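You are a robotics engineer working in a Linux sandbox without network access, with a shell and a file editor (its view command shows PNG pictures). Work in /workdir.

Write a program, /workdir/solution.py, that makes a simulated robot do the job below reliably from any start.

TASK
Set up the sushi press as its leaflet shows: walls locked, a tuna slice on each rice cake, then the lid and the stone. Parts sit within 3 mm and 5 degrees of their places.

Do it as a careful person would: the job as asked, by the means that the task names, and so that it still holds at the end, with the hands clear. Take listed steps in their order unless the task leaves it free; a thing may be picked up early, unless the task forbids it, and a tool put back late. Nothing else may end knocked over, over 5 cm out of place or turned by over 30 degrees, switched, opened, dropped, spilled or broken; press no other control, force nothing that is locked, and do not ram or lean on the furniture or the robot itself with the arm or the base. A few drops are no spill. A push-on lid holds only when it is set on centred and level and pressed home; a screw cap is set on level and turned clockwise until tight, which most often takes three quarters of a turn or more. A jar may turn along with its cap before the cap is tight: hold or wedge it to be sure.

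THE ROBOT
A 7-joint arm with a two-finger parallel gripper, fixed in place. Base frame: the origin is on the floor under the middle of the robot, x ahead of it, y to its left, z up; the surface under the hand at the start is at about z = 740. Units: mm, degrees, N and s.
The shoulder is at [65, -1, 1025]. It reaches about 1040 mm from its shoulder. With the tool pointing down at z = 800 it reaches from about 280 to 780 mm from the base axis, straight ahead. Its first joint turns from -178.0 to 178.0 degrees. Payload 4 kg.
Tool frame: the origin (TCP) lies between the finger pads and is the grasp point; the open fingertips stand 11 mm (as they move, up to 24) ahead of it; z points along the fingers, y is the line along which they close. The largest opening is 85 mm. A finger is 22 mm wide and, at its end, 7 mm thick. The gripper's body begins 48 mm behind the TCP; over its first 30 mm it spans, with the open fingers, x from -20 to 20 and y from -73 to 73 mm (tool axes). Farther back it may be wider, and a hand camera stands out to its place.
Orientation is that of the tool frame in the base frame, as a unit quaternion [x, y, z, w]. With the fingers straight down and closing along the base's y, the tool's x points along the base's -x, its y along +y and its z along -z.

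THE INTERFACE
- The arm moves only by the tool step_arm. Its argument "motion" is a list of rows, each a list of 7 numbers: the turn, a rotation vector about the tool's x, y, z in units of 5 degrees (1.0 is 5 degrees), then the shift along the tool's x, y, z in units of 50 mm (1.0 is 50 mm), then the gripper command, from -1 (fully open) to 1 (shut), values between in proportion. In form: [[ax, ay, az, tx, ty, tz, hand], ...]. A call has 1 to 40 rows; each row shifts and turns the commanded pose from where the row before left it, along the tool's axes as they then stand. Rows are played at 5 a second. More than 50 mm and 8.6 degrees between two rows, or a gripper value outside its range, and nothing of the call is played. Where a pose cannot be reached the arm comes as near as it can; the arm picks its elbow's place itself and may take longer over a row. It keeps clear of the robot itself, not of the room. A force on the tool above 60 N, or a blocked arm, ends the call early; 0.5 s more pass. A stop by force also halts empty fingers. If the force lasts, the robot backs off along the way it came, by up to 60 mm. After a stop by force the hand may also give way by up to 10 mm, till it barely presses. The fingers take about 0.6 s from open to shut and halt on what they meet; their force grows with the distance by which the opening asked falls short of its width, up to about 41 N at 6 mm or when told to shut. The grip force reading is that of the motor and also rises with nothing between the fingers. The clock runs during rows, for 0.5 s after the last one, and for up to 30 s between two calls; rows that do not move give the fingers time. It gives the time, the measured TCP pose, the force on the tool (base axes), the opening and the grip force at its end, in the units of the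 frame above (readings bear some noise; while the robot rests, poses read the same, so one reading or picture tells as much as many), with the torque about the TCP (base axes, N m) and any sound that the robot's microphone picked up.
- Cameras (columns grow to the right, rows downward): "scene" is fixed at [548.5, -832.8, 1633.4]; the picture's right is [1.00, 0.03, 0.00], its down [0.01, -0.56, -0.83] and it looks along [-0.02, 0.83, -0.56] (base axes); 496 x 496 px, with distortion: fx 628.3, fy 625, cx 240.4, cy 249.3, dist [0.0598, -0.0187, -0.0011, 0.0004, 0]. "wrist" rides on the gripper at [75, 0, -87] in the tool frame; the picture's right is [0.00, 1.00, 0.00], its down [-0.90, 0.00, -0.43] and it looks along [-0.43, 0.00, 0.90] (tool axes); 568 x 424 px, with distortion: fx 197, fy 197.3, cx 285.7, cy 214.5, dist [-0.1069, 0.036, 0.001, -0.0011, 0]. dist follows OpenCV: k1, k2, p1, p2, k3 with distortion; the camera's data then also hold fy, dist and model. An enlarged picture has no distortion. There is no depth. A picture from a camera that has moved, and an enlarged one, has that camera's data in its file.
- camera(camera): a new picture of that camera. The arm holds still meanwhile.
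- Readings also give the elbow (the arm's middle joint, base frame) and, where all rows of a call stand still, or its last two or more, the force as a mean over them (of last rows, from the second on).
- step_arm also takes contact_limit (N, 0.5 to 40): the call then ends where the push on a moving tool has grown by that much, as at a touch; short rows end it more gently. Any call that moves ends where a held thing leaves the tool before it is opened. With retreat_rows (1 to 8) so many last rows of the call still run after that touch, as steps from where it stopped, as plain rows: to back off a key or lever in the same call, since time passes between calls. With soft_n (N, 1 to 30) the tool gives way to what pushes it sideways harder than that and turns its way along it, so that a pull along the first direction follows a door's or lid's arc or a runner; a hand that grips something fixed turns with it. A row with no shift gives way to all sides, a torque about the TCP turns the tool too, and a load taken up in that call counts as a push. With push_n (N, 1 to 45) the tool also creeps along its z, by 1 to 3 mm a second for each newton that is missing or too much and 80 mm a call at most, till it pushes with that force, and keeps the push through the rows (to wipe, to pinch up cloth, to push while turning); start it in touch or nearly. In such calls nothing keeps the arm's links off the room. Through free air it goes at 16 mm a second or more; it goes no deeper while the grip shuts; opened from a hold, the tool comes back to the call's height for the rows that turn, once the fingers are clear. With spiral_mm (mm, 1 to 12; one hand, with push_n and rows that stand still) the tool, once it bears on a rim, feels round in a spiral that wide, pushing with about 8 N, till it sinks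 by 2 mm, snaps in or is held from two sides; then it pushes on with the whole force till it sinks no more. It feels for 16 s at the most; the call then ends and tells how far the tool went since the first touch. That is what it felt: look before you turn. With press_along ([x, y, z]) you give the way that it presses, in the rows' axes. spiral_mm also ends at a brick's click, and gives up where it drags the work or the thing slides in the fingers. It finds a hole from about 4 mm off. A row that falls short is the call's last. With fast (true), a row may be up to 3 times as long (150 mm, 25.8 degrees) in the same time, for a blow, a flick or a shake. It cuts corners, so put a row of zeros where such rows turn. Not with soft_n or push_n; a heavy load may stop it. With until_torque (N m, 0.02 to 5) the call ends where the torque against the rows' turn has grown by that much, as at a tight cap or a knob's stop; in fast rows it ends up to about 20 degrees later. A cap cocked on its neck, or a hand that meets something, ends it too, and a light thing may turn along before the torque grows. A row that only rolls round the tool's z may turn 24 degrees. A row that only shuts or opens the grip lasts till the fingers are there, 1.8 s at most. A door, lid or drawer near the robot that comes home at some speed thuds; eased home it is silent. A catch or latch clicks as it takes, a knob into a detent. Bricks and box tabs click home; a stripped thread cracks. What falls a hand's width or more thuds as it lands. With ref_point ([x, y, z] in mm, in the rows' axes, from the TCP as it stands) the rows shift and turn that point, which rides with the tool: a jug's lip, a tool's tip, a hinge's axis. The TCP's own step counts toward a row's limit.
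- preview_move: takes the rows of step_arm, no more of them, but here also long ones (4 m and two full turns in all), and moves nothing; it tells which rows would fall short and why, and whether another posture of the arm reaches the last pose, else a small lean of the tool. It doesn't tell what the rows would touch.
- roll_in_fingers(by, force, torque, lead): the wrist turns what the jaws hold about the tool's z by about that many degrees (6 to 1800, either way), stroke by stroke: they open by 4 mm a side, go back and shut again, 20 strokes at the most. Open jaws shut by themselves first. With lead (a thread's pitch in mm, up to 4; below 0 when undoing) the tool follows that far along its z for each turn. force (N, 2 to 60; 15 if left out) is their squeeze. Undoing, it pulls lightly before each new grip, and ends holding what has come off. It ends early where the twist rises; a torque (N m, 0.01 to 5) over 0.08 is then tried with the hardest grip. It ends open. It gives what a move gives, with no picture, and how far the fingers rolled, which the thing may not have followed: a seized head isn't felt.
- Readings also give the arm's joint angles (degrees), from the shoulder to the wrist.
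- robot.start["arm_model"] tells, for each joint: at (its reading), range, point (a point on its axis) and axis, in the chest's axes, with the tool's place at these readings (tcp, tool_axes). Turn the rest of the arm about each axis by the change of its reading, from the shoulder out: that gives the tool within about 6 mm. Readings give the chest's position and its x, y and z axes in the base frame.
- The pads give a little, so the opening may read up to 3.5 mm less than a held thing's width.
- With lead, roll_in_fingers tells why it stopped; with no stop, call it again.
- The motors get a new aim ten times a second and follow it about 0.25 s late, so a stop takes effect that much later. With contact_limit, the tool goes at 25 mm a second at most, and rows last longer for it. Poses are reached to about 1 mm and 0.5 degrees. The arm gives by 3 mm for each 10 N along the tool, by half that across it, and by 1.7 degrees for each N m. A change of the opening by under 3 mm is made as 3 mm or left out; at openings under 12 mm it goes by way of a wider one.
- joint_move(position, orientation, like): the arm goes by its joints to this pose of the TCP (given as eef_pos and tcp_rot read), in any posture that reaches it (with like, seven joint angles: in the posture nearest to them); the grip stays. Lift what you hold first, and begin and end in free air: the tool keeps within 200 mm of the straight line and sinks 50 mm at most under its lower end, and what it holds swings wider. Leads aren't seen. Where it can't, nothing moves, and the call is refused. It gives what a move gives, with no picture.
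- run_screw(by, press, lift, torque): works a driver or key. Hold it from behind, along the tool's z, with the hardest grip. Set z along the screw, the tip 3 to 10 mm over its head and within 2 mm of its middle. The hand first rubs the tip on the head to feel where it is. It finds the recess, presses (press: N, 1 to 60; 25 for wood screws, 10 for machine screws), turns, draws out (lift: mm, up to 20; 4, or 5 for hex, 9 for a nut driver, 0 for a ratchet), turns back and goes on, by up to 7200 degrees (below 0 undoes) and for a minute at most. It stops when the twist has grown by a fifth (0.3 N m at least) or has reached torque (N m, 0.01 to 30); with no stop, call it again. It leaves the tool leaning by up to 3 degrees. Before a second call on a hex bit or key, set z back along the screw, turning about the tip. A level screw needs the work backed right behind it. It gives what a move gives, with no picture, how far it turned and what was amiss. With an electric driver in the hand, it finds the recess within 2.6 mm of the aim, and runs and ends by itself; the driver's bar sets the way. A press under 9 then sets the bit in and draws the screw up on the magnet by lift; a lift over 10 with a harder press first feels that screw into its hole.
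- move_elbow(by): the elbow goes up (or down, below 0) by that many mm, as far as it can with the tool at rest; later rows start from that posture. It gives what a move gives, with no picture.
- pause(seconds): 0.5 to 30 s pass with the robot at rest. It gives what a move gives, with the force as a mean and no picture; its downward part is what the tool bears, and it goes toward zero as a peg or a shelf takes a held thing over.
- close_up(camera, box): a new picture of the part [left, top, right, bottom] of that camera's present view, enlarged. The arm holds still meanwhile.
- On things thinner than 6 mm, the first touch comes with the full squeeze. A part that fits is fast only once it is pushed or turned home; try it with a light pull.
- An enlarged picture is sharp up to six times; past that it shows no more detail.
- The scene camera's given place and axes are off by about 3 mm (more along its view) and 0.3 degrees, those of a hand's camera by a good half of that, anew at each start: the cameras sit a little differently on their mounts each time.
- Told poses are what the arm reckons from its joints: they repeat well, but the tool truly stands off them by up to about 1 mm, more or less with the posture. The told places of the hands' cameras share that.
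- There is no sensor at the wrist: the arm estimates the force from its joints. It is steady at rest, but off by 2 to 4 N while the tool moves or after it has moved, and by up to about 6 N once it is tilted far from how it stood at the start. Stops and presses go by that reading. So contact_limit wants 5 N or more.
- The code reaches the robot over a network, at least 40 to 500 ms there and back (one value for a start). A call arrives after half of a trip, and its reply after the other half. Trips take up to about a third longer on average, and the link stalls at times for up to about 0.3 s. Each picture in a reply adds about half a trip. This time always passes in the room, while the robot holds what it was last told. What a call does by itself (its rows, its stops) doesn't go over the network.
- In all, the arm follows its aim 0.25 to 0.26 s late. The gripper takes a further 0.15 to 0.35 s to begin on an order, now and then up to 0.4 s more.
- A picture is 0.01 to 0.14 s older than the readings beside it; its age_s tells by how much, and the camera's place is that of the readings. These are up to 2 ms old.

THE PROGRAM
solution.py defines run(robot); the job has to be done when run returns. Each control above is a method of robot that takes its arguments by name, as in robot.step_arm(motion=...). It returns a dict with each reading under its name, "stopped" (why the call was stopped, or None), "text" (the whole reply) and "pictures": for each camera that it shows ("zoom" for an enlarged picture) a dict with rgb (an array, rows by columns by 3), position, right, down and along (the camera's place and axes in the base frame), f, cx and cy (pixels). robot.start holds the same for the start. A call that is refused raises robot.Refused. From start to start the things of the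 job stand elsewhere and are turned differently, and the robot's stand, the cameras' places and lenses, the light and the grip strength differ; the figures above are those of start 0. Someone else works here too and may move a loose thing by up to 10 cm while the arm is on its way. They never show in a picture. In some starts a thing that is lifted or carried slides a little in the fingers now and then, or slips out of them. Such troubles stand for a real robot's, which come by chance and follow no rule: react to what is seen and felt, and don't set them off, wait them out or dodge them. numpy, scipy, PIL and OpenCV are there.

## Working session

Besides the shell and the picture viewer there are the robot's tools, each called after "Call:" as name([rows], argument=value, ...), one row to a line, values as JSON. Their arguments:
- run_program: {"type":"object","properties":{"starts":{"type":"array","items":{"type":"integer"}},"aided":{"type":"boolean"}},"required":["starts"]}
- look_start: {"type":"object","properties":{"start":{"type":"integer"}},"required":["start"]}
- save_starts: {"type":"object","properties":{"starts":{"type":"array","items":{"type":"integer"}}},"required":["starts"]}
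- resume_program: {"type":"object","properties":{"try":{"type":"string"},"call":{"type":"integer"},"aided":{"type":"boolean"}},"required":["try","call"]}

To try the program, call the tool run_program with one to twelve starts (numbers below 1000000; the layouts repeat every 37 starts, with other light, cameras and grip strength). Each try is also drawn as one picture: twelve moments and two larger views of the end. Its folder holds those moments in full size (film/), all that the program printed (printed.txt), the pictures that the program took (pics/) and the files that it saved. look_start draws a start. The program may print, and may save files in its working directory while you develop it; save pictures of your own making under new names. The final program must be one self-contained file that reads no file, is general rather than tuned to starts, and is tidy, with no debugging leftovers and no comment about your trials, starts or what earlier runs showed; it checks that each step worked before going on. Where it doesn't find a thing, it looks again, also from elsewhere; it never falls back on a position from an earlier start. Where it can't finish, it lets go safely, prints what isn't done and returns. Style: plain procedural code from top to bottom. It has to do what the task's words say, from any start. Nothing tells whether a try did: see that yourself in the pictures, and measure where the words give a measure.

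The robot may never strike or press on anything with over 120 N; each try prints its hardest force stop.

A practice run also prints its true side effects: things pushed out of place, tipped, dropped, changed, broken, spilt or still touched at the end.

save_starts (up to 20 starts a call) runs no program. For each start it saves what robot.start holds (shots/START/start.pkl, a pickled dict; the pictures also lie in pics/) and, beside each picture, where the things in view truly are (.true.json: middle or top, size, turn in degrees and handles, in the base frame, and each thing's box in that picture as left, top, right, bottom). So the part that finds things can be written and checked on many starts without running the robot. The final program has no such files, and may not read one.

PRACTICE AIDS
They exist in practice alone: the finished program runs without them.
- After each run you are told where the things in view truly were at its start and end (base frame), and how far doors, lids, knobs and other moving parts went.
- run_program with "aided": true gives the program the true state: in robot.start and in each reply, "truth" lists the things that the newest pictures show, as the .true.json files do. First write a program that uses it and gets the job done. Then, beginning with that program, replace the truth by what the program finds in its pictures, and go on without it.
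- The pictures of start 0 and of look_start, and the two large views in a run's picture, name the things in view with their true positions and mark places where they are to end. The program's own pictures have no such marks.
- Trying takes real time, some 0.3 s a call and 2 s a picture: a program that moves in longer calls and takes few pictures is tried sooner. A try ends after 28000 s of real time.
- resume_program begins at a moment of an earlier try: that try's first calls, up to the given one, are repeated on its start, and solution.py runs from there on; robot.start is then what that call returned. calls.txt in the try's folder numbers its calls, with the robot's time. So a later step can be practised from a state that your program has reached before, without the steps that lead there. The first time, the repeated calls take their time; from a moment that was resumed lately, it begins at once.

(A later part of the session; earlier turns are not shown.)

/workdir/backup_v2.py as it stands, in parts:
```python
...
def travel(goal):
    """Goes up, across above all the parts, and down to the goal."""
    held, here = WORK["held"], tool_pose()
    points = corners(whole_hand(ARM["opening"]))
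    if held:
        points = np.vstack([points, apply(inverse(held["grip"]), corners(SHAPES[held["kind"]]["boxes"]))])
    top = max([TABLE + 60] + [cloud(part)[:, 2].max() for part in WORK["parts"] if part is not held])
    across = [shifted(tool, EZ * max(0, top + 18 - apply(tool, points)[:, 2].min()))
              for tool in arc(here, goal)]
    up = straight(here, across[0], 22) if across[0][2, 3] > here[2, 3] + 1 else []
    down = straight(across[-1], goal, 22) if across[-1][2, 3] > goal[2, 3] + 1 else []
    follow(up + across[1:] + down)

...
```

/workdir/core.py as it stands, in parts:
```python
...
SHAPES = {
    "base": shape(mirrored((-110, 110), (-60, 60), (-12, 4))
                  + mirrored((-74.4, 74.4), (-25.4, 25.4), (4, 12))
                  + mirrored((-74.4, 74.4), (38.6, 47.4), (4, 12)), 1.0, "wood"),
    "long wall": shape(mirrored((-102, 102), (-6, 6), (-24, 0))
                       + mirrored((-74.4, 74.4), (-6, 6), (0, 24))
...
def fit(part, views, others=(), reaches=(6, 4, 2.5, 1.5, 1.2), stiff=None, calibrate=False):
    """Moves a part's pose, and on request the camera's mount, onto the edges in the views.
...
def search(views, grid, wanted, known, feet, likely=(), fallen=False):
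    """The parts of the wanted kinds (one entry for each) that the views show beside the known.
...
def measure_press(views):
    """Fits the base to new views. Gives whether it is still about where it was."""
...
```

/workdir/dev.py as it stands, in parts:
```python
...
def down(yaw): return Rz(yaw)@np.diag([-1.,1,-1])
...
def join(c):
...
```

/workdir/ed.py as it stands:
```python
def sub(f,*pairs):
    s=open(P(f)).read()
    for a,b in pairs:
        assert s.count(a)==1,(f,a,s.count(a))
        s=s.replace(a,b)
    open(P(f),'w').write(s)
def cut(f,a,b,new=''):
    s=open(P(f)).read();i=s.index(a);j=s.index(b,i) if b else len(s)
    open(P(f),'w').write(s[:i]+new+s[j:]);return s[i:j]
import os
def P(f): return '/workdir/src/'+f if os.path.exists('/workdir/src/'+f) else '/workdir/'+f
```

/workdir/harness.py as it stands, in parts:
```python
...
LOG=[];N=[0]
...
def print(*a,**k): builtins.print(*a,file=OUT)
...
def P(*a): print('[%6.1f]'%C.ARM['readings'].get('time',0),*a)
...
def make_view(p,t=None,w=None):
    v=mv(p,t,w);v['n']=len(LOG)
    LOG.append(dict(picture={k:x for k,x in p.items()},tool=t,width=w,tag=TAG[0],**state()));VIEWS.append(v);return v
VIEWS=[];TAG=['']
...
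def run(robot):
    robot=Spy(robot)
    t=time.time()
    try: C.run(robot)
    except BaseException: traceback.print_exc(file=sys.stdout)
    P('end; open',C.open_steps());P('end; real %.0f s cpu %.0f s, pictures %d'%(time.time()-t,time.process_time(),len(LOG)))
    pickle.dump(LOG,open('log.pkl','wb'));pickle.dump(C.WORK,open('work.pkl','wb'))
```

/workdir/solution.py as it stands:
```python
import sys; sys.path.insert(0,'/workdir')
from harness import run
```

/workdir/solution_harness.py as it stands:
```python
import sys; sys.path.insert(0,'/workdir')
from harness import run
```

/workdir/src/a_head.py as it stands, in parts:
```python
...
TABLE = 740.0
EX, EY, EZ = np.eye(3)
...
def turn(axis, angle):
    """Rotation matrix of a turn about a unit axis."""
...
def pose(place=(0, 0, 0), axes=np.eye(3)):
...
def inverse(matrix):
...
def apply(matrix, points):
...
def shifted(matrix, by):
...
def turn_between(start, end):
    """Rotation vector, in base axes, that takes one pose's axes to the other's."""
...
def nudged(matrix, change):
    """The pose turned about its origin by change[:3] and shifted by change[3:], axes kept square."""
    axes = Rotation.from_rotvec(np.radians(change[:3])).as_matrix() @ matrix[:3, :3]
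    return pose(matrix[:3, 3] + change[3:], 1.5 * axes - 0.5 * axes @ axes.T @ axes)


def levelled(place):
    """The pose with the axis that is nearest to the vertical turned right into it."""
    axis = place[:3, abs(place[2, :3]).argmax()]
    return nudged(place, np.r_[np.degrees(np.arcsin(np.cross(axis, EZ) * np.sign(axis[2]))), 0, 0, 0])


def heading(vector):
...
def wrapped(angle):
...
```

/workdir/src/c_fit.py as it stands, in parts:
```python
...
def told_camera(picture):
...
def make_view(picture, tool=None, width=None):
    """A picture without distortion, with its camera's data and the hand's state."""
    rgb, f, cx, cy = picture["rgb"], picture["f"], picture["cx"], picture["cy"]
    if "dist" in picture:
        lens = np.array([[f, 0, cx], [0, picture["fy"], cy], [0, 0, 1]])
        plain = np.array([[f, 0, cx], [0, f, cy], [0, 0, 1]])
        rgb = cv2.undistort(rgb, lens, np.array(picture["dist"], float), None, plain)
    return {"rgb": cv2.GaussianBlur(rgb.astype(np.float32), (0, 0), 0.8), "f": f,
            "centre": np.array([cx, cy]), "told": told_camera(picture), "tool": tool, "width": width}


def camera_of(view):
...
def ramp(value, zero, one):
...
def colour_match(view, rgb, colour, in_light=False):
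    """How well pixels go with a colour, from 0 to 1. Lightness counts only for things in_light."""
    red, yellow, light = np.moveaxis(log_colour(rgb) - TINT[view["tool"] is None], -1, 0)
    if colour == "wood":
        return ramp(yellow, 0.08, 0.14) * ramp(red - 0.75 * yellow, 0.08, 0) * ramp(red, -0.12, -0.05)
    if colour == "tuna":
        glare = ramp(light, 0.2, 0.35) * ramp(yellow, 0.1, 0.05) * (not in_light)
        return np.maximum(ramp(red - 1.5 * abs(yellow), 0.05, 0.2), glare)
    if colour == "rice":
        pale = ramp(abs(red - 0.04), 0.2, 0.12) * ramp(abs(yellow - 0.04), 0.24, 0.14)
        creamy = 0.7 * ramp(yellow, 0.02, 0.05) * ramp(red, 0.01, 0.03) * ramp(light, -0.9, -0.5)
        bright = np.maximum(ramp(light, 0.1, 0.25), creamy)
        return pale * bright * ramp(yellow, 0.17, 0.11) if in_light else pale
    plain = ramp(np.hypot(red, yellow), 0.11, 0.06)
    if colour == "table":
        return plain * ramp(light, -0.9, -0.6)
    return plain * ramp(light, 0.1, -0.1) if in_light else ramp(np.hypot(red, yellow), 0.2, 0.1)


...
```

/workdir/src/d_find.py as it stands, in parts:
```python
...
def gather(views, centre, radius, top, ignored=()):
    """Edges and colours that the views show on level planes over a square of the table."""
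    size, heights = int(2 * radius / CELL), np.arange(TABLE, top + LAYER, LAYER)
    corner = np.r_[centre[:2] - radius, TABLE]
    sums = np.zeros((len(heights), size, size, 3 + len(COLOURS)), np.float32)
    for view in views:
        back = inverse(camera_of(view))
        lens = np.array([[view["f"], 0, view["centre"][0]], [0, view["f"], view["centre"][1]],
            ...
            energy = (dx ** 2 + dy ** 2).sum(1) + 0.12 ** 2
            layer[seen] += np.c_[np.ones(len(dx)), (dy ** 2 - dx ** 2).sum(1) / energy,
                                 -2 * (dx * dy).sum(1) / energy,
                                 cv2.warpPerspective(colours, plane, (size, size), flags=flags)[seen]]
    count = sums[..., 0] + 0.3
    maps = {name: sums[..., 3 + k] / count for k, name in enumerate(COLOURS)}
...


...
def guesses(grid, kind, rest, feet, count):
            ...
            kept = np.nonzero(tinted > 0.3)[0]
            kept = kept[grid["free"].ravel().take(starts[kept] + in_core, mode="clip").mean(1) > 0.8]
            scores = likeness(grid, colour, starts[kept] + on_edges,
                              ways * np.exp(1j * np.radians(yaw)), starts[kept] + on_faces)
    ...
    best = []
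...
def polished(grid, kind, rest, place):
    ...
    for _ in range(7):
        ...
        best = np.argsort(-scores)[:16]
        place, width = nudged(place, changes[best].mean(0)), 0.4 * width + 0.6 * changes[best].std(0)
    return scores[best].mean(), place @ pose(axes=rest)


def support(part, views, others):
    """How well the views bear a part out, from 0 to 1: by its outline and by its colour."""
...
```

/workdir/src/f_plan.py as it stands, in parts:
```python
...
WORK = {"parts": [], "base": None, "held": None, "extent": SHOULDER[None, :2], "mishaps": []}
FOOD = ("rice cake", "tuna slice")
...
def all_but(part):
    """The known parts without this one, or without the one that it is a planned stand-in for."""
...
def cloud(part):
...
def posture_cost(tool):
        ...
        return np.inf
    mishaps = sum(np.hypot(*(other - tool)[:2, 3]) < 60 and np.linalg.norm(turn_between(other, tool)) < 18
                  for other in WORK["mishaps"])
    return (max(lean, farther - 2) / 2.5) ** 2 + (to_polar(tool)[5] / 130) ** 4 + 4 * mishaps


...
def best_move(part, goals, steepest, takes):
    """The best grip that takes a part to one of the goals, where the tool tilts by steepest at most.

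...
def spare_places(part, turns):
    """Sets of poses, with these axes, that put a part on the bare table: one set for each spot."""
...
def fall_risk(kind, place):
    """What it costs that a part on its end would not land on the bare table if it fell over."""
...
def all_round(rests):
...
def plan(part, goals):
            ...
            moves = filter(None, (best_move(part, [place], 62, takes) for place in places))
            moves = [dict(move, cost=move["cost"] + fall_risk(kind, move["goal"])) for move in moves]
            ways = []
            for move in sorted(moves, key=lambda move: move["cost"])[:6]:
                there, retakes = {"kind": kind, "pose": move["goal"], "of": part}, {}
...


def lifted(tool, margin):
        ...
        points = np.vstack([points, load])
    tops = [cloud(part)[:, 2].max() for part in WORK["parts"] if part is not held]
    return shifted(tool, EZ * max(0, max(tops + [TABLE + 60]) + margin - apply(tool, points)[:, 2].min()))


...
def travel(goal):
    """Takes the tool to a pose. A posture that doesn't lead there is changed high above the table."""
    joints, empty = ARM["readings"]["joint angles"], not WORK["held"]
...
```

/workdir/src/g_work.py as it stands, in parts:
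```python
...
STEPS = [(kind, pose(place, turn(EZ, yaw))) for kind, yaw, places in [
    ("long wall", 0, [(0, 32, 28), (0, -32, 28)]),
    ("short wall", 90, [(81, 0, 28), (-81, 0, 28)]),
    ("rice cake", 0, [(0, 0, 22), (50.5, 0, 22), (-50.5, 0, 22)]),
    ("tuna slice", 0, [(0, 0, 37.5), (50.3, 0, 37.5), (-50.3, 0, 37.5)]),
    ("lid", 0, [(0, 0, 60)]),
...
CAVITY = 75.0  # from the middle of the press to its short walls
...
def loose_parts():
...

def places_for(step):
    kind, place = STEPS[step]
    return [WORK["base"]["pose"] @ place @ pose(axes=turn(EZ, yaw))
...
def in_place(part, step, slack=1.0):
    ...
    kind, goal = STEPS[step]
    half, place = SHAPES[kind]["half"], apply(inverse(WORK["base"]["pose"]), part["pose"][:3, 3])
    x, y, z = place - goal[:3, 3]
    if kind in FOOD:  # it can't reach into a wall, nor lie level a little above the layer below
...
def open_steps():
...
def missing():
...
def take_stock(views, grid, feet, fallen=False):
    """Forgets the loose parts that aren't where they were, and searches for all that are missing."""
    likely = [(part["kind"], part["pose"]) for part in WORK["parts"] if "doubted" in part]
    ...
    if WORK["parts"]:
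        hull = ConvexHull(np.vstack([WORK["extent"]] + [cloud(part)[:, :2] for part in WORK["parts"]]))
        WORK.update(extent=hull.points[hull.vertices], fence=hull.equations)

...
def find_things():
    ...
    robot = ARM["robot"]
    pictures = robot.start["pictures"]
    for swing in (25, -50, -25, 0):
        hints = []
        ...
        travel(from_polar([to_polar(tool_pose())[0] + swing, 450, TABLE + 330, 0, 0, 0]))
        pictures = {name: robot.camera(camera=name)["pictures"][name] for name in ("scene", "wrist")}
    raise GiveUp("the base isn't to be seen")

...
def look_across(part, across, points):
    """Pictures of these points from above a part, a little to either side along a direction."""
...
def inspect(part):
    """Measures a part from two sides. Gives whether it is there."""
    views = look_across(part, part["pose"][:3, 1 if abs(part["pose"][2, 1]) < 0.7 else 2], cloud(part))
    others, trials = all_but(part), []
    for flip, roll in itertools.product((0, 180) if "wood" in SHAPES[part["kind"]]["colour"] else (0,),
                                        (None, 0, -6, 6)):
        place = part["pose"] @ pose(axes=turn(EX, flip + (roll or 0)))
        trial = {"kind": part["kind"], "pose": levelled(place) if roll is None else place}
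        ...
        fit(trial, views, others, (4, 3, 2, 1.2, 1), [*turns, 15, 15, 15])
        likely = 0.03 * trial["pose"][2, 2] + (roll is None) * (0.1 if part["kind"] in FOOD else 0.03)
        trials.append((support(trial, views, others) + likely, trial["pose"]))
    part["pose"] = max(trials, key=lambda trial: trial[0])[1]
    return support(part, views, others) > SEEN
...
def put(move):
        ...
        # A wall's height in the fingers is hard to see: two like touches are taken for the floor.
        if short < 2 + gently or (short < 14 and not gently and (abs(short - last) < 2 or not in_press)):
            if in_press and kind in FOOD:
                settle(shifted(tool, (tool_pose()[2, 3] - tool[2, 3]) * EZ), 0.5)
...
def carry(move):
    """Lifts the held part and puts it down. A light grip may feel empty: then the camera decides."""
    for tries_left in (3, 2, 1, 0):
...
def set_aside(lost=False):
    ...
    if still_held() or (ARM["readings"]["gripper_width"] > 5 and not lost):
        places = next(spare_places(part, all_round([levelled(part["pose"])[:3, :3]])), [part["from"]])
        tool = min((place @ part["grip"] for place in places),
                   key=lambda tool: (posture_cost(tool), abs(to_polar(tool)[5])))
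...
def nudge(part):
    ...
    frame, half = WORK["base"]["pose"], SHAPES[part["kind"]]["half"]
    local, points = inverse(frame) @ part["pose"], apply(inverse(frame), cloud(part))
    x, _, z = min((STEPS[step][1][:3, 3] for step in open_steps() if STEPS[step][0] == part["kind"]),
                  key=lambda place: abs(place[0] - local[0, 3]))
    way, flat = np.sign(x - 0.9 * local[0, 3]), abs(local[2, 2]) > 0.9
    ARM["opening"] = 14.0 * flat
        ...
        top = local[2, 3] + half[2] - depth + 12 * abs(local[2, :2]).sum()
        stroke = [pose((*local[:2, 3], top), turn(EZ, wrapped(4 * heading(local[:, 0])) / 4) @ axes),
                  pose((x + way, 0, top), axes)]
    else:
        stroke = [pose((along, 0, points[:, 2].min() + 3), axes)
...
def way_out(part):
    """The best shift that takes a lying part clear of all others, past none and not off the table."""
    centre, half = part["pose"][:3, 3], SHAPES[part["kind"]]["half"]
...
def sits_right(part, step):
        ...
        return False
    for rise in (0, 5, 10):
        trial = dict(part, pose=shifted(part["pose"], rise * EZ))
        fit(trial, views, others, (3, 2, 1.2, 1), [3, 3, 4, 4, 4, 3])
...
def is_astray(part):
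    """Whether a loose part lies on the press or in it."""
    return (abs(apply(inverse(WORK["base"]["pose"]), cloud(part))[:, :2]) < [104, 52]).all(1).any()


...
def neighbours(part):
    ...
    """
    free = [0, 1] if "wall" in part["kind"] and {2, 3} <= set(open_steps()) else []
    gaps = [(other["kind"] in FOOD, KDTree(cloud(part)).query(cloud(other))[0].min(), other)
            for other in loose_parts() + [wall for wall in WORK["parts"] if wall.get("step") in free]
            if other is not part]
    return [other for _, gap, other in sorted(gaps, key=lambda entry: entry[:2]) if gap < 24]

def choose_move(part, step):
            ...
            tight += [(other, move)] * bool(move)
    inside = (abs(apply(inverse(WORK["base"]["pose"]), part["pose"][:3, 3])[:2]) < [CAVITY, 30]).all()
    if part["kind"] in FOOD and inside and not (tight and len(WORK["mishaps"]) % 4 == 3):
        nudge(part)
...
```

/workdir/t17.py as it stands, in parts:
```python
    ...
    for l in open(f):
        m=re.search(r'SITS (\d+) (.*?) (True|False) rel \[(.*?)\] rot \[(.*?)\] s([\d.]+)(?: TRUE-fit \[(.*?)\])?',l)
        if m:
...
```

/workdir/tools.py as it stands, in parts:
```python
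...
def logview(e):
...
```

```bash
cd /workdir && cat > /tmp/e.py <<'EOF'
import sys; sys.path.insert(0,'/workdir')
from ed import *
sub('a_head.py',
('"""The pose turned about its origin by change[:3] and shifted by change[3:], axes kept square."""','"""The pose turned about its origin by change[:3] and shifted by change[3:]."""'),
('''    return pose(matrix[:3, 3] + change[3:], 1.5 * axes - 0.5 * axes @ axes.T @ axes)
''','''    return pose(matrix[:3, 3] + change[3:], 1.5 * axes - 0.5 * axes @ axes.T @ axes)  # kept square
'''),
('''    return nudged(place, np.r_[np.degrees(np.arcsin(np.cross(axis, EZ) * np.sign(axis[2]))), 0, 0, 0])
''','''    tilt = np.degrees(np.arcsin(np.cross(axis, EZ) * np.sign(axis[2])))
    return nudged(place, np.r_[tilt, 0, 0, 0])
'''))
sub('c_fit.py',
('''    return {"rgb": cv2.GaussianBlur(rgb.astype(np.float32), (0, 0), 0.8), "f": f,
            "centre": np.array([cx, cy]), "told": told_camera(picture), "tool": tool, "width": width}
''','''    return {"rgb": cv2.GaussianBlur(rgb.astype(np.float32), (0, 0), 0.8), "f": f,
            "centre": np.array([cx, cy]), "told": told_camera(picture),
            "tool": tool, "width": width}
'''),
('''        return ramp(yellow, 0.08, 0.14) * ramp(red - 0.75 * yellow, 0.08, 0) * ramp(red, -0.12, -0.05)
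''','''        return (ramp(yellow, 0.08, 0.14) * ramp(red - 0.75 * yellow, 0.08, 0)
                * ramp(red, -0.12, -0.05))
'''))
sub('d_find.py',
('''            layer[seen] += np.c_[np.ones(len(dx)), (dy ** 2 - dx ** 2).sum(1) / energy,
                                 -2 * (dx * dy).sum(1) / energy,
                                 cv2.warpPerspective(colours, plane, (size, size), flags=flags)[seen]]
''','''            matches = cv2.warpPerspective(colours, plane, (size, size), flags=flags)[seen]
            layer[seen] += np.c_[np.ones(len(dx)), (dy ** 2 - dx ** 2).sum(1) / energy,
                                 -2 * (dx * dy).sum(1) / energy, matches]
'''),
('''            kept = kept[grid["free"].ravel().take(starts[kept] + in_core, mode="clip").mean(1) > 0.8]
''','''            free = grid["free"].ravel().take(starts[kept] + in_core, mode="clip").mean(1)
            kept = kept[free > 0.8]
'''),
('''        place, width = nudged(place, changes[best].mean(0)), 0.4 * width + 0.6 * changes[best].std(0)
''','''        place = nudged(place, changes[best].mean(0))
        width = 0.4 * width + 0.6 * changes[best].std(0)
'''))
sub('f_plan.py',
('''    mishaps = sum(np.hypot(*(other - tool)[:2, 3]) < 60 and np.linalg.norm(turn_between(other, tool)) < 18
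                  for other in WORK["mishaps"])
''','''    mishaps = sum(np.linalg.norm(turn_between(other, tool)) < 18
                  for other in WORK["mishaps"] if np.hypot(*(other - tool)[:2, 3]) < 60)
'''),
('"""The best grip that takes a part to one of the goals, where the tool tilts by steepest at most.','"""The best grip that takes a part to one of the goals, with the tool no more aslant than steepest.'.replace('with the tool no more aslant than steepest','the tool there tilted by steepest at most').replace('The best grip that takes a part to one of the goals','The best grip to take a part to one of the goals')),
('''            moves = [dict(move, cost=move["cost"] + fall_risk(kind, move["goal"])) for move in moves]
''','''            moves = [dict(move, cost=move["cost"] + fall_risk(kind, move["goal"]))
                     for move in moves]
'''),
('''    tops = [cloud(part)[:, 2].max() for part in WORK["parts"] if part is not held]
    return shifted(tool, EZ * max(0, max(tops + [TABLE + 60]) + margin - apply(tool, points)[:, 2].min()))
''','''    top = max([TABLE + 60] + [cloud(part)[:, 2].max() for part in WORK["parts"] if part is not held])
    return shifted(tool, EZ * max(0, top + margin - apply(tool, points)[:, 2].min()))
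'''.replace('''    top = max([TABLE + 60] + [cloud(part)[:, 2].max() for part in WORK["parts"] if part is not held])
''','''    tops = [cloud(part)[:, 2].max() for part in WORK["parts"] if part is not held]
    floor = max(tops + [TABLE + 60]) + margin
''').replace('top + margin - apply','floor - apply')),
('"""Takes the tool to a pose. A posture that doesn\'t lead there is changed high above the table."""','"""Takes the tool to a pose. A posture that doesn\'t lead there is changed high up in the air."""'),
)
sub('g_work.py',
('"""Forgets the loose parts that aren\'t where they were, and searches for all that are missing."""','"""Forgets the loose parts that aren\'t where they were, and searches for the missing ones."""'),
('''        hull = ConvexHull(np.vstack([WORK["extent"]] + [cloud(part)[:, :2] for part in WORK["parts"]]))
''','''        outlines = [cloud(part)[:, :2] for part in WORK["parts"]]
        hull = ConvexHull(np.vstack([WORK["extent"]] + outlines))
'''),
('''        pictures = {name: robot.camera(camera=name)["pictures"][name] for name in ("scene", "wrist")}
''','''        pictures = {name: robot.camera(camera=name)["pictures"][name] for name in pictures}
'''),
('''    pictures = robot.start["pictures"]
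''','''    pictures = {name: robot.start["pictures"][name] for name in ("scene", "wrist")}
'''),
('''    views = look_across(part, part["pose"][:3, 1 if abs(part["pose"][2, 1]) < 0.7 else 2], cloud(part))
    others, trials = all_but(part), []
    for flip, roll in itertools.product((0, 180) if "wood" in SHAPES[part["kind"]]["colour"] else (0,),
                                        (None, 0, -6, 6)):
''','''    across = part["pose"][:3, 1 if abs(part["pose"][2, 1]) < 0.7 else 2]
    views, others, trials = look_across(part, across, cloud(part)), all_but(part), []
    flips = (0, 180) if SHAPES[part["kind"]]["colour"] == "wood" else (0,)
    for flip, roll in itertools.product(flips, (None, 0, -6, 6)):
'''),
('''        likely = 0.03 * trial["pose"][2, 2] + (roll is None) * (0.1 if part["kind"] in FOOD else 0.03)
        trials.append((support(trial, views, others) + likely, trial["pose"]))
''','''        level = (roll is None) * (0.1 if part["kind"] in FOOD else 0.03)
        upright = 0.03 * trial["pose"][2, 2]
        trials.append((support(trial, views, others) + level + upright, trial["pose"]))
'''),
('''        if short < 2 + gently or (short < 14 and not gently and (abs(short - last) < 2 or not in_press)):
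''','''        on_floor = short < 14 and not gently and (abs(short - last) < 2 or not in_press)
        if short < 2 + gently or on_floor:
'''),
('"""Lifts the held part and puts it down. A light grip may feel empty: then the camera decides."""','"""Lifts the held part and puts it down. If a light grip feels empty, the camera decides."""'),
('''        places = next(spare_places(part, all_round([levelled(part["pose"])[:3, :3]])), [part["from"]])
''','''        turns = all_round([levelled(part["pose"])[:3, :3]])
        places = next(spare_places(part, turns), [part["from"]])
'''),
('''    local, points = inverse(frame) @ part["pose"], apply(inverse(frame), cloud(part))
    x, _, z = min((STEPS[step][1][:3, 3] for step in open_steps() if STEPS[step][0] == part["kind"]),
                  key=lambda place: abs(place[0] - local[0, 3]))
''','''    local, points = inverse(frame) @ part["pose"], from_base(cloud(part))
    places = [STEPS[step][1][:3, 3] for step in open_steps() if STEPS[step][0] == part["kind"]]
    x, _, z = min(places, key=lambda place: abs(place[0] - local[0, 3]))
'''),
('''        stroke = [pose((*local[:2, 3], top), turn(EZ, wrapped(4 * heading(local[:, 0])) / 4) @ axes),
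                  pose((x + way, 0, top), axes)]
''','''        askew = turn(EZ, wrapped(4 * heading(local[:, 0])) / 4)
        stroke = [pose((*local[:2, 3], top), askew @ axes), pose((x + way, 0, top), axes)]
'''),
('"""The best shift that takes a lying part clear of all others, past none and not off the table."""','"""The best shift that takes a lying part clear of the others and keeps it on the table."""'),
('''    free = [0, 1] if "wall" in part["kind"] and {2, 3} <= set(open_steps()) else []
    gaps = [(other["kind"] in FOOD, KDTree(cloud(part)).query(cloud(other))[0].min(), other)
            for other in loose_parts() + [wall for wall in WORK["parts"] if wall.get("step") in free]
            if other is not part]
''','''    movable = loose_parts()
    if "wall" in part["kind"] and {2, 3} <= set(open_steps()):
        movable += [wall for wall in WORK["parts"] if wall.get("step") in (0, 1)]
    gaps = [(other["kind"] in FOOD, KDTree(cloud(part)).query(cloud(other))[0].min(), other)
            for other in movable if other is not part]
'''),
('''    inside = (abs(apply(inverse(WORK["base"]["pose"]), part["pose"][:3, 3])[:2]) < [CAVITY, 30]).all()
''','''    inside = (abs(from_base(part["pose"][:3, 3])[:2]) < [CAVITY, 30]).all()
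'''),
('''    return (abs(apply(inverse(WORK["base"]["pose"]), cloud(part))[:, :2]) < [104, 52]).all(1).any()
''','''    return (abs(from_base(cloud(part))[:, :2]) < [104, 52]).all(1).any()
'''),
('''SHAPES[kind]["half"], apply(inverse(WORK["base"]["pose"]), part["pose"][:3, 3])
''','''SHAPES[kind]["half"], from_base(part["pose"][:3, 3])
'''),
('''def places_for(step):
''','''def from_base(points):
    """Points as seen from the press's base."""
    return apply(inverse(WORK["base"]["pose"]), points)


def places_for(step):
'''),
('''    for rise in (0, 5, 10):
''','''    for rise in (0, SHAPES[part["kind"]]["half"][2]) if part["kind"] in FOOD else (0, 5, 10):
'''),
)
EOF
python3 /tmp/e.py && ./build.sh && python3 -c "import core" && awk 'length>100 {print FILENAME":"FNR": "$0}' src/*.py; cat t16.py; python3 - <<'EOF'
import re
s=open('/workdir/tools.py').read()
print(s[:2500])
EOF
```

```text
"""bias of fits (truth - fit) in the tool frame, by kind and stage"""
import glob,re,numpy as np,pickle,core as C,collections,sys
np.set_printoptions(suppress=True,precision=2,linewidth=200)
R=collections.defaultdict(list)
for d in sorted(sum((glob.glob('runs/%s*/log.txt'%p) for p in sys.argv[1:]),[])):
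    L=open(d).read().splitlines()
    if not any('TRUE' in l for l in L): continue
    LOG=pickle.load(open(d.replace('log.txt','log.pkl'),'rb'))
    for tag,key in (('hover',' hover '),('put','in hand'),('sits','SITS')):
        es=[e for e in LOG if 'after' in e and (e['tag']==tag)]
        kind=None;rows=[]
        for l in L:
            m=re.search(r'inspect (.*?) (True|False)',l)
            if m: kind=m[1]
            if key in l: rows.append((kind,l))
        if len(rows)!=len(es): continue
        for (kind,l),e in zip(rows,es):
            m=re.search(r'TRUE-fit \[(.*?)\]',l)
            if m and e['tool'][2,2]<-.99:
                v=e['tool'][:3,:3].T@np.array(m[1].split(),float)
                if abs(v).max()<5: R[kind,tag].append(v)
for k in sorted(R): print(k,len(R[k]),np.mean(R[k],0),np.std(R[k],0))
import pickle,json,sys,os,numpy as np,cv2
sys.path.insert(0,'/workdir')
import core as C
from core import *
from showlog import tile
np.set_printoptions(suppress=True,precision=2,linewidth=200)
KIND={'press base':'base','long press wall':'long wall','short press wall':'short wall','press lid':'lid','press stone':'stone','rice cake':'rice cake','tuna slice':'tuna slice'}
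def truth(s):
    T={}
    for c in ('scene','wrist'):
        for t in json.load(open(f'/workdir/shots/{s%37}/pics/000_{c}.true.json'))['things']:
            if t['name'] in KIND: T[(t['name'],tuple(t['centre']))]=t
    return [dict(kind=KIND[t['name']],pose=pose(t['centre'],turn(EZ,t['yaw'])),tilt=t['tilt']) for t in T.values()]
def oldview(P): return make_view(P,pose(*P['tool']) if P['cam']=='wrist' else None,P['width'])
def draw(view,parts,up=1):
    im=np.clip(view['rgb'],0,255).astype(np.uint8)
    im=cv2.resize(im,None,fx=up,fy=up,interpolation=cv2.INTER_CUBIC)
    for p in parts:
        pts,al,ol=edges_in(view,p,parts)[:3]
        for (u,v),o in zip((project(view,pts)[0]+.5)*up-.5,ol):
            cv2.circle(im,(int(u*16),int(v*16)),14,(0,255,0) if o>.5 else (255,0,255),-1,cv2.LINE_AA,4)
    return im
def desc(T):
    R=T[:3,:3];return '%s yaw %.2f tilt %.2f'%(T[:3,3],heading(R[:,0]),np.degrees(np.arccos(np.clip(R[2,2],-1,1))))
def edge_report(part,views,others,reach=2.5):
    E=SHAPES[part['kind']]['edges'];G={}
    for v in views:
        pts,al,ol,idx=edges_in(v,part,others)
        if len(pts)<4: continue
        gap,st,pull,loc=match_edges(v,pts,al,SHAPES[part['kind']]['colour'],reach)
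        way=pull@camera_of(v)[:3,:3].T@part['pose'][:3,:3]
        for i,g,s,w,o in zip(idx,gap,st,way,ol):
            p,d,a,b=E[i];k=int(np.argmax(d))
            key=('xyz'[k],)+tuple(float(abs(p[j]) if j<2 else p[j]) for j in range(3) if j!=k)
            ax=[j for j in range(3) if j!=k]
            if s>0.03: G.setdefault(key,[]).append([w[j]*(np.sign(p[j]) if j<2 else 1) for j in ax]+[g,o>.5])
    for k,v in sorted(G.items()):
        v=np.array(v);out=''
        for nm,m in (('outl',v[:,3]>0),('crease',v[:,3]==0)):
            if m.sum()<8: continue
            A=v[m,:2];b=v[m,2];x=np.zeros(2)
            for it in range(10):
                w=1/(1+((b-A@x)/(0.4 if it>3 else 1))**2)**2;x=np.linalg.solve((A.T*w)@A+np.eye(2)*.5,(A.T*w)@b)
            out+=' %s n=%d -> %s sd %.2f'%(nm,m.sum(),x+k[1:],np.median(abs(b-A@x)))
        if out: print('  ',k,out)
def loadviews(path): return [make_
```

```bash
cd /workdir && export OMP_NUM_THREADS=1 OPENBLAS_NUM_THREADS=1 && grep -n -A8 "def logview" tools.py; cat > t18.py <<'EOF'
"""redo sits_right offline for food"""
from tools import *
import glob,re
for d in sorted(sum((glob.glob('runs/%s*/log.pkl'%p) for p in sys.argv[1:]),[])):
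    L=pickle.load(open(d,'rb'));S=[l for l in open(d.replace('pkl','txt')) if 'SITS' in l]
    ids=[i for i,e in enumerate(L) if e['tag']=='sits' and 'after' in e]
    if len(ids)!=3*len(S): print(d,'skip',len(ids),len(S));continue
    for k,l in enumerate(S):
        step=int(re.search(r'SITS (\d+)',l)[1])
        if not 4<=step<=9: continue
        es=[L[i] for i in ids[3*k:3*k+3]];views=[logview(e) for e in es]
        parts=[dict(p) for p in es[0]['parts']];after=es[0]['after']['parts']
        WORK['parts']=parts;WORK['base']=[p for p in parts if p['kind']=='base'][0]
        goal=places_for(step)[0]
        part=min((p for p in parts if p['kind']==STEPS[step][0]),key=lambda p:np.linalg.norm((p['pose']-goal)[:3,3]))
        measure_press(views);others=all_but(part);out=[]
        for rise in (0,5,10):
            t=dict(part,pose=shifted(part['pose'],rise*EZ));fit(t,views,others,(3,2,1.2,1),[3,3,4,4,4,3])
            out.append('%s s%.2f'%((from_base(t['pose'][:3,3])-STEPS[step][1][:3,3]).round(1),support(t,views,others)))
        print(d[5:17],step,' | '.join(out),l[l.index('TRUE'):].strip() if 'TRUE' in l else '')
EOF
python3 t18.py 033 034 035 2>&1 | awk '{print}' | cut -c1-170 | grep -v "start10[1-5] [789]\|start1[01][019] [789]"
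```

```text
50:def logview(e):
51-    C.MOUNT[:]=e['mount'];C.TINT.update(e['tint'])
52-    return make_view(e['picture'],e['tool'],e['width'])
53-def sheet(ims,cols=3,h=420,out='/tmp/a.png'):
54-    ims=[cv2.resize(i,None,fx=min(h/i.shape[0],1.35*h/i.shape[1]),fy=min(h/i.shape[0],1.35*h/i.shape[1]),interpolation=cv2.INTER_AREA) for i in ims]
55-    w=max(i.shape[1] for i in ims);M=np.zeros((h*((len(ims)+cols-1)//cols),w*cols,3),np.uint8)
56-    for k,i in enumerate(ims): M[k//cols*h:k//cols*h+i.shape[0],k%cols*w:k%cols*w+i.shape[1]]=i[:h]
57-    cv2.imwrite(out,M[...,::-1])
033_start1/l 4 [ 0.5 -0.8  0.4] s0.82 | [ 0.4 -0.9  1.6] s0.85 | [-1.2 -0.8 10.7] s0.46 TRUE-fit [-0.1 -1.5 -1.7] yaw 42 tilt 0
033_start1/l 6 [-0.3 -0.7  0.3] s0.72 | [-1.4 -1.1  3.1] s0.74 | [-0.4 -0.7 10.2] s0.42 TRUE-fit [-1.2 -0.8 -3.1] yaw -48 tilt 0
033_start3/l 4 [ 0.3 -0.7  0.8] s0.95 | [ 0.4 -0.8  1.3] s0.95 | [-0.7 -0.3  9.1] s0.46 TRUE-fit [-0.   0.3 -0.9] yaw -165 tilt 0
033_start3/l 7 [-0.3 -0.4  0.9] s0.98 | [-0.4 -0.9  2. ] s0.98 | [ 0.  -1.3  8.1] s0.75 TRUE-fit [ 0.2 -0.7 -1.4] yaw -165 tilt 0
033_start3/l 8 [-0.7  0.1  1.3] s0.75 | [-1.9  0.3  5.5] s0.83 | [-0.9  0.3  9.8] s0.61 TRUE-fit [-2.7 -0.6  0.1] yaw 14 tilt 14
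033_start36/ 4 [-0.3 -0.8  1. ] s0.94 | [-0.3 -0.9  1.9] s0.92 | [ 1.2 -0.1 10. ] s0.52 TRUE-fit [ 1.1 -0.9 -0.9] yaw -118 tilt 0
034_start1/l 4 [ 0.1 -0.8  1.1] s0.79 | [ 0.1 -1.   1.7] s0.81 | [-1.7 -0.8 10.1] s0.41 TRUE-fit [-0.  -1.5 -1.8] yaw -49 tilt 0
034_start1/l 6 [-0.4 -0.8  0.8] s0.72 | [-0.2 -1.2  2.3] s0.83 | [-1.4 -0.8 10.5] s0.66 TRUE-fit [-0.2 -1.3 -2.3] yaw -48 tilt 0
034_start1/l 7 [-0.2 -0.6  0.9] s0.97 | [-0.  -1.1  2.6] s0.96 | [1.3 0.4 9.6] s0.34 TRUE-fit [-0.5 -0.9 -1.5] yaw 41 tilt 0
034_start36/ 5 [-0.1  0.6  0.7] s0.84 | [0.9 0.6 2.6] s0.76 | [-1.3 -0.5  9.2] s0.51 TRUE-fit [ 1.3 -0.5 -0.7] yaw -28 tilt 0
034_start36/ 7 [0.4 0.2 0.9] s0.98 | [0.5 0.1 1.9] s0.98 | [-0.5 -0.8 10.5] s0.50 TRUE-fit [ 0.4 -0.6 -1.5] yaw -28 tilt 0
034_start5/l 4 [-0.4 -0.1  0.8] s0.95 | [-0.4 -0.   1.3] s0.95 | [-1.6 -0.8  9.9] s0.47 TRUE-fit [-0.2 -0.5 -0.9] yaw 4 tilt 0
034_start5/l 5 [-1.   0.1  0.7] s0.94 | [-2.1 -0.1  3.7] s0.76 | [-2.4 -0.6  8.4] s0.62 TRUE-fit [ 0.  -0.3 -0.9] yaw -87 tilt 0
034_start5/l 7 [-0.9  0.6  1. ] s0.98 | [-1.   0.8  1.8] s0.98 | [-1.1  1.6  9.2] s0.66 TRUE-fit [-0.7 -0.3 -1.5] yaw 4 tilt 0
034_start8/l 4 [0.2 0.3 0.8] s0.90 | [0.3 0.2 1.6] s0.90 | [-0.9 -0.8  9.3] s0.47 TRUE-fit [ 1.1 -0.3 -0.7] yaw -29 tilt 0
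034_start8/l 6 [ 2.5  0.4 -0. ] s0.69 | [ 1.2 -0.6  5.9] s0.70 | [ 0.  -0.5  9.3] s0.72 TRUE-fit [-0.5  1.7  0.1] yaw -29 tilt 0
034_start8/l 7 [-0.2 -1.   0.8] s0.98 | [-0.1 -1.1  1.3] s0.98 | [-1.4 -0.7 10.4] s0.49 TRUE-fit [ 1.1 -0.2 -1.2] yaw -119 tilt 0
034_start8/l 9 [0.4 0.7 0.8] s0.98 | [-0.6  0.5  3.6] s0.87 | [ 1.1 -0.1  7.1] s0.78 TRUE-fit [ 0.9  0.5 -1.2] yaw -28 tilt 0
035_start101 4 [0.2 1.2 0.3] s0.83 | [0.1 1.1 2.4] s0.87 | [-0.9  1.9  9.7] s0.52 
035_start101 5 [-2. -0.  0.] s0.90 | [-0.1 -0.2  3.5] s0.82 | [-0.6 -1.1  9.5] s0.59 
035_start101 6 [-0.8 -0.1  0.4] s0.81 | [ 1.1 -0.4  3.9] s0.79 | [ 0.8 -1.3 10.5] s0.53 
035_start102 4 [ 0.  -1.1  0.9] s0.91 | [-0.  -1.3  1.7] s0.94 | [-2.2 -2.8  9.5] s0.57 
035_start102 5 [ 0.1 -0.7  1.1] s0.84 | [-0.2 -1.   2.3] s0.89 | [-0.7 -2.4  9.4] s0.64 
035_start102 6 [-0.2 -0.1  0.9] s0.93 | [-0.5 -0.2  2. ] s0.93 | [-0.6 -0.   9.9] s0.66 
035_start103 4 [-0.2 -0.5  0.3] s0.90 | [ 0.1 -0.6  1.5] s0.81 | [ 1.  -1.8  9.7] s0.44 
035_start103 5 [-1.6 -0.1  0.4] s0.94 | [ 0.3 -0.1  3.9] s0.85 | [-0.5  0.7  9.7] s0.67 
035_start103 6 [0.1 0.5 0.3] s0.88 | [0.8 0.4 2.1] s0.80 | [ 0.4 -0.7 10. ] s0.56 
035_start104 4 [-0.   0.6  0.9] s0.88 | [-0.1  0.7  1.7] s0.88 | [0.9 0.  9.7] s0.44 
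035_start104 5 [-0.2 -0.8  0.5] s0.84 | [-0.3 -0.7  1.2] s0.83 | [-0.9  0.5 10. ] s0.54 
035_start104 6 [1.2 0.1 0.8] s0.92 | [ 2.2 -0.2  4.1] s0.78 | [ 2.7 -0.6  8.6] s0.62 
035_start105 4 [ 0.6  0.6 -0.4] s0.88 | [1.4 0.3 2.5] s0.69 | [-0.5 -0.9  9.9] s0.52 
035_start105 5 [-1.3 -0.   0.8] s0.94 | [ 0.1 -0.   3.5] s0.81 | [ 0.5  0.7 10. ] s0.70 
035_start105 6 [-0.3  0.5  0.3] s0.91 | [1.  0.5 3.6] s0.79 | [-0.6  1.  10. ] s0.46 
035_start109 4 [-0.4  1.6  0.2] s0.82 | [-0.5  2.3  2.4] s0.85 | [-1.6 -1.5  9.8] s0.52 
035_start109 5 [ 0.5 -0.3  0.3] s0.85 | [ 1.  -0.3  1.9] s0.86 | [-0.5 -1.3 10.4] s0.72 
035_start109 6 [-0.1  1.6  0.2] s0.81 | [0.5 1.6 2.4] s0.67 | [ 0.3 -1.3 10.4] s0.58 
035_start110 4 [-0.2  0.5  0.6] s0.82 | [-0.1  0.1  1.7] s0.80 | [-1.2 -0.7  9.7] s0.48 
035_start110 5 [0.4 0.1 0.9] s0.89 | [-1.2 -0.4  5.5] s0.86 | [-2.3  0.6  8.7] s0.81 
035_start110 6 [-0.7  1.1  0.5] s0.91 | [1.  1.3 3.6] s0.80 | [0.5 0.1 9.6] s0.66 
035_start111 4 [ 0.2 -1.   0.5] s0.79 | [ 0.  -1.4  2.8] s0.76 | [ 1.4 -2.1 10.4] s0.49 
035_start111 5 [-1.2 -0.3  0.7] s0.93 | [-0.4 -0.3  2.5] s0.79 | [-0.   0.6  9.8] s0.48 
035_start111 6 [-1.  -0.6  0.9] s0.76 | [ 0.4 -1.   3.9] s0.68 | [ 0.3 -1.7 10. ] s0.43 
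```

```bash
cd /workdir && python3 - <<'EOF'
import sys; sys.path.insert(0,'/workdir')
from ed import *
sub('harness.py',("VIEWS.append(v);return v","VIEWS.append(v);del VIEWS[:-6];return v"),
("P('end; real %.0f s cpu %.0f s, pictures %d'%(time.time()-t,time.process_time(),len(LOG)))","import resource;P('end; real %.0f s cpu %.0f s, pictures %d, rss %d MB'%(time.time()-t,time.process_time(),len(LOG),resource.getrusage(0).ru_maxrss/1024))"))
EOF
cp solution_harness.py solution.py
```

```text
(no output)
```

Call:
run_program(starts=[112,113,114,115,116,117])

```text
start 112: the program ran to its end; ended at 566 s after 542 calls; force stops 0; side effects: none; picture: runs/036_start112/film.png
truly, at the start (base frame, mm): press base middle [476.0, 390.0, 752.0], turned -48.0 degrees; long press wall middle [294.0, 577.0, 772.0], turned -47.0 degrees; short press wall middle [188.0, 559.0, 772.0], turned -47.0 degrees; long press wall middle [261.0, 546.0, 772.0], turned -47.0 degrees; short press wall middle [269.0, 472.0, 772.0], turned -47.0 degrees; rice cake middle [494.0, 118.0, 754.0], turned -66.0 degrees; tuna slice middle [527.0, 46.0, 749.0], turned -66.0 degrees; rice cake middle [560.0, 148.0, 754.0], turned -66.0 degrees; tuna slice middle [593.0, 75.0, 749.0], turned -66.0 degrees; rice cake middle [625.0, 178.0, 754.0], turned -66.0 degrees; tuna slice middle [658.0, 105.0, 749.0], turned -66.0 degrees; press lid middle [61.0, 507.0, 765.0], turned 125.0 degrees; press stone middle [254.0, 390.0, 770.0], turned -14.0 degrees; sushi plate middle [576.0, 112.0, 744.0], turned -66.0 degrees
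truly, at the end (base frame, mm): press base middle [475.0, 390.0, 752.0], turned -48.0 degrees; long press wall middle [500.0, 411.0, 780.0], turned -49.0 degrees; short press wall middle [529.0, 329.0, 780.0], turned -138.0 degrees; long press wall middle [452.0, 369.0, 780.0], turned -49.0 degrees; short press wall middle [422.0, 451.0, 780.0], turned -138.0 degrees; tuna slice middle [443.0, 428.0, 789.0], turned -48.0 degrees; rice cake middle [442.0, 429.0, 774.0], turned -49.0 degrees; press lid middle [476.0, 390.0, 812.0], turned 132.0 degrees; press stone middle [475.0, 390.0, 833.0], turned 132.0 degrees; draining board middle [221.0, 508.0, 747.0], turned -47.0 degrees; sushi plate middle [576.0, 112.0, 744.0], turned -66.0 degrees
[293] Trying again: the rice cake doesn't sit right
[321] Trying again: the rice cake had to be pushed along

start 113: the program ran to its end; ended at 555 s after 486 calls; force stops 0; side effects: none; picture: runs/036_start113/film.png
truly, at the start (base frame, mm): press base middle [575.0, 243.0, 752.0], turned -17.0 degrees; long press wall middle [476.0, 540.0, 772.0], turned -45.0 degrees; short press wall middle [308.0, 556.0, 770.0], turned 126.0 degrees; long press wall middle [444.0, 508.0, 772.0], turned -45.0 degrees; short press wall middle [591.0, 472.0, 764.0], turned -128.0 degrees; rice cake middle [666.0, 54.0, 754.0], turned -42.0 degrees; tuna slice middle [725.0, 0.0, 749.0], turned -42.0 degrees; rice cake middle [714.0, 107.0, 754.0], turned -42.0 degrees; tuna slice middle [773.0, 53.0, 749.0], turned -42.0 degrees; rice cake middle [763.0, 160.0, 754.0], turned -42.0 degrees; tuna slice middle [822.0, 107.0, 749.0], turned -42.0 degrees; press lid middle [230.0, 481.0, 762.0], turned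 -130.0 degrees; press stone middle [391.0, 327.0, 770.0], turned 56.0 degrees
truly, at the end (base frame, mm): press base middle [575.0, 243.0, 752.0], turned -17.0 degrees; long press wall middle [585.0, 274.0, 780.0], turned -17.0 degrees; short press wall middle [653.0, 218.0, 780.0], turned 73.0 degrees; long press wall middle [566.0, 212.0, 780.0], turned -17.0 degrees; short press wall middle [498.0, 267.0, 780.0], turned -107.0 degrees; press lid middle [576.0, 242.0, 812.0], turned 162.0 degrees; press stone middle [575.0, 243.0, 833.0], turned -17.0 degrees; sushi plate middle [744.0, 80.0, 744.0], turned -42.0 degrees; draining board middle [405.0, 469.0, 747.0], turned -45.0 degrees
[391] Trying again: the tuna slice isn't where it was

start 114: the program ran to its end; ended at 771 s after 660 calls; force stops 0; side effects: none; picture: runs/036_start114/film.png
truly, at the start (base frame, mm): press base middle [551.0, -196.0, 752.0], turned -166.0 degrees; long press wall middle [568.0, 23.0, 772.0], turned -90.0 degrees; short press wall middle [348.0, 82.0, 772.0], turned -94.0 degrees; long press wall middle [601.0, 112.0, 764.0], turned -90.0 degrees; short press wall middle [478.0, -37.0, 772.0], turned -90.0 degrees; rice cake middle [405.0, -450.0, 754.0], turned -80.0 degrees; tuna slice middle [419.0, -529.0, 749.0], turned -80.0 degrees; rice cake middle [476.0, -437.0, 754.0], turned -80.0 degrees; tuna slice middle [490.0, -516.0, 749.0], turned -80.0 degrees; rice cake middle [546.0, -424.0, 754.0], turned -80.0 degrees; tuna slice middle [561.0, -503.0, 749.0], turned -80.0 degrees; press lid middle [411.0, 150.0, 764.0], turned -93.0 degrees; press stone middle [329.0, -59.0, 768.0], turned -72.0 degrees; sushi plate middle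 [483.0, -477.0, 744.0], turned -80.0 degrees
truly, at the end (base frame, mm): press base middle [551.0, -197.0, 752.0], turned -165.0 degrees; long press wall middle [559.0, -228.0, 780.0], turned 15.0 degrees; short press wall middle [472.0, -218.0, 780.0], turned -75.0 degrees; long press wall middle [542.0, -166.0, 780.0], turned -165.0 degrees; short press wall middle [629.0, -176.0, 780.0], turned -75.0 degrees; press lid middle [551.0, -198.0, 812.0], turned -165.0 degrees; press stone middle [550.0, -197.0, 833.0], turned 14.0 degrees; draining board middle [476.0, 20.0, 747.0], turned -90.0 degrees; sushi plate middle [483.0, -476.0, 744.0], turned -80.0 degrees
[96] Trying again: stopped in row 6: the held thing left the tool; the commanded pose is now th
[270] Trying again: the short wall isn't where it was
[507] Trying again: stopped in row 5: the held thing left the tool; the commanded pose is now th

start 115: the program ran to its end; ended at 530 s after 479 calls; force stops 0; side effects: none; picture: runs/036_start115/film.png
truly, at the start (base frame, mm): press base middle [543.0, 200.0, 752.0], turned 72.0 degrees; long press wall middle [433.0, 476.0, 772.0], turned -48.0 degrees; short press wall middle [296.0, 327.0, 772.0], turned -165.0 degrees; long press wall middle [400.0, 446.0, 772.0], turned -48.0 degrees; short press wall middle [406.0, 372.0, 772.0], turned -48.0 degrees; rice cake middle [642.0, 20.0, 754.0], turned -46.0 degrees; tuna slice middle [697.0, -38.0, 749.0], turned -46.0 degrees; rice cake middle [694.0, 70.0, 754.0], turned -46.0 degrees; tuna slice middle [749.0, 12.0, 749.0], turned -46.0 degrees; rice cake middle [746.0, 120.0, 754.0], turned -46.0 degrees; tuna slice middle [801.0, 62.0, 749.0], turned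 -46.0 degrees; press lid middle [223.0, 463.0, 764.0], turned 138.0 degrees; press stone middle [384.0, 257.0, 768.0], turned 133.0 degrees; sushi plate middle [721.0, 41.0, 744.0], turned -46.0 degrees
truly, at the end (base frame, mm): press base middle [543.0, 201.0, 752.0], turned 72.0 degrees; long press wall middle [574.0, 191.0, 780.0], turned -108.0 degrees; short press wall middle [518.0, 123.0, 780.0], turned 162.0 degrees; long press wall middle [513.0, 211.0, 780.0], turned -108.0 degrees; short press wall middle [569.0, 278.0, 780.0], turned -18.0 degrees; press lid middle [543.0, 201.0, 812.0], turned 72.0 degrees; press stone middle [544.0, 201.0, 833.0], turned -108.0 degrees; draining board middle [359.0, 410.0, 747.0], turned -48.0 degrees; sushi plate middle [721.0, 41.0, 744.0], turned -46.0 degrees

start 116: the program ran to its end; ended at 588 s after 502 calls; force stops 0; side effects: none; picture: runs/036_start116/film.png
truly, at the start (base frame, mm): press base middle [540.0, 361.0, 752.0], turned 4.0 degrees; long press wall middle [350.0, 660.0, 772.0], turned -31.0 degrees; short press wall middle [253.0, 614.0, 772.0], turned -31.0 degrees; long press wall middle [327.0, 621.0, 772.0], turned -31.0 degrees; short press wall middle [355.0, 552.0, 772.0], turned -31.0 degrees; rice cake middle [587.0, 154.0, 754.0], turned -47.0 degrees; tuna slice middle [641.0, 95.0, 749.0], turned -47.0 degrees; rice cake middle [640.0, 202.0, 754.0], turned -47.0 degrees; tuna slice middle [694.0, 143.0, 749.0], turned -47.0 degrees; rice cake middle [693.0, 251.0, 754.0], turned -47.0 degrees; tuna slice middle [747.0, 192.0, 749.0], turned -47.0 degrees; press lid middle [178.0, 576.0, 765.0], turned -37.0 degrees; press stone middle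 [368.0, 457.0, 770.0], turned -40.0 degrees; draining board middle [299.0, 574.0, 747.0], turned -31.0 degrees
truly, at the end (base frame, mm): press base middle [541.0, 361.0, 752.0], turned 4.0 degrees; long press wall middle [542.0, 329.0, 780.0], turned -176.0 degrees; short press wall middle [459.0, 355.0, 780.0], turned -86.0 degrees; long press wall middle [538.0, 393.0, 780.0], turned -176.0 degrees; short press wall middle [621.0, 366.0, 780.0], turned -86.0 degrees; press lid middle [540.0, 360.0, 812.0], turned 4.0 degrees; press stone middle [541.0, 361.0, 833.0], turned 4.0 degrees; sushi plate middle [667.0, 173.0, 744.0], turned -47.0 degrees; draining board middle [299.0, 574.0, 747.0], turned -31.0 degrees
[386] Trying again: the tuna slice isn't where it was

start 117: the program ran to its end; ended at 528 s after 492 calls; force stops 0; side effects: none; picture: runs/036_start117/film.png
truly, at the start (base frame, mm): press base middle [518.0, 319.0, 752.0], turned -129.0 degrees; long press wall middle [383.0, 515.0, 772.0], turned -46.0 degrees; short press wall middle [277.0, 496.0, 772.0], turned -46.0 degrees; long press wall middle [351.0, 484.0, 772.0], turned -46.0 degrees; short press wall middle [360.0, 410.0, 772.0], turned -46.0 degrees; rice cake middle [616.0, 52.0, 754.0], turned -30.0 degrees; tuna slice middle [685.0, 13.0, 749.0], turned -30.0 degrees; rice cake middle [651.0, 115.0, 754.0], turned -30.0 degrees; tuna slice middle [721.0, 75.0, 749.0], turned -30.0 degrees; rice cake middle [687.0, 178.0, 754.0], turned -30.0 degrees; tuna slice middle [756.0, 138.0, 749.0], turned -30.0 degrees; press lid middle [155.0, 479.0, 764.0], turned 144.0 degrees; press stone middle [311.0, 299.0, 770.0], turned -63.0 degrees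; draining board middle [311.0, 446.0, 747.0], turned -46.0 degrees; grinder nut middle [83.0, 663.0, 893.0], turned -45.0 degrees; grinder head middle [83.0, 663.0, 865.0], turned -45.0 degrees
truly, at the end (base frame, mm): press base middle [518.0, 318.0, 752.0], turned -129.0 degrees; long press wall middle [543.0, 298.0, 780.0], turned -129.0 degrees; short press wall middle [467.0, 255.0, 780.0], turned 141.0 degrees; long press wall middle [493.0, 338.0, 780.0], turned -129.0 degrees; short press wall middle [569.0, 381.0, 780.0], turned 141.0 degrees; press lid middle [518.0, 320.0, 812.0], turned 51.0 degrees; press stone middle [518.0, 318.0, 833.0], turned -129.0 degrees; draining board middle [311.0, 446.0, 747.0], turned -46.0 degrees; sushi plate middle [686.0, 95.0, 744.0], turned -30.0 degrees
[272] Trying again: the rice cake isn't where it was
```

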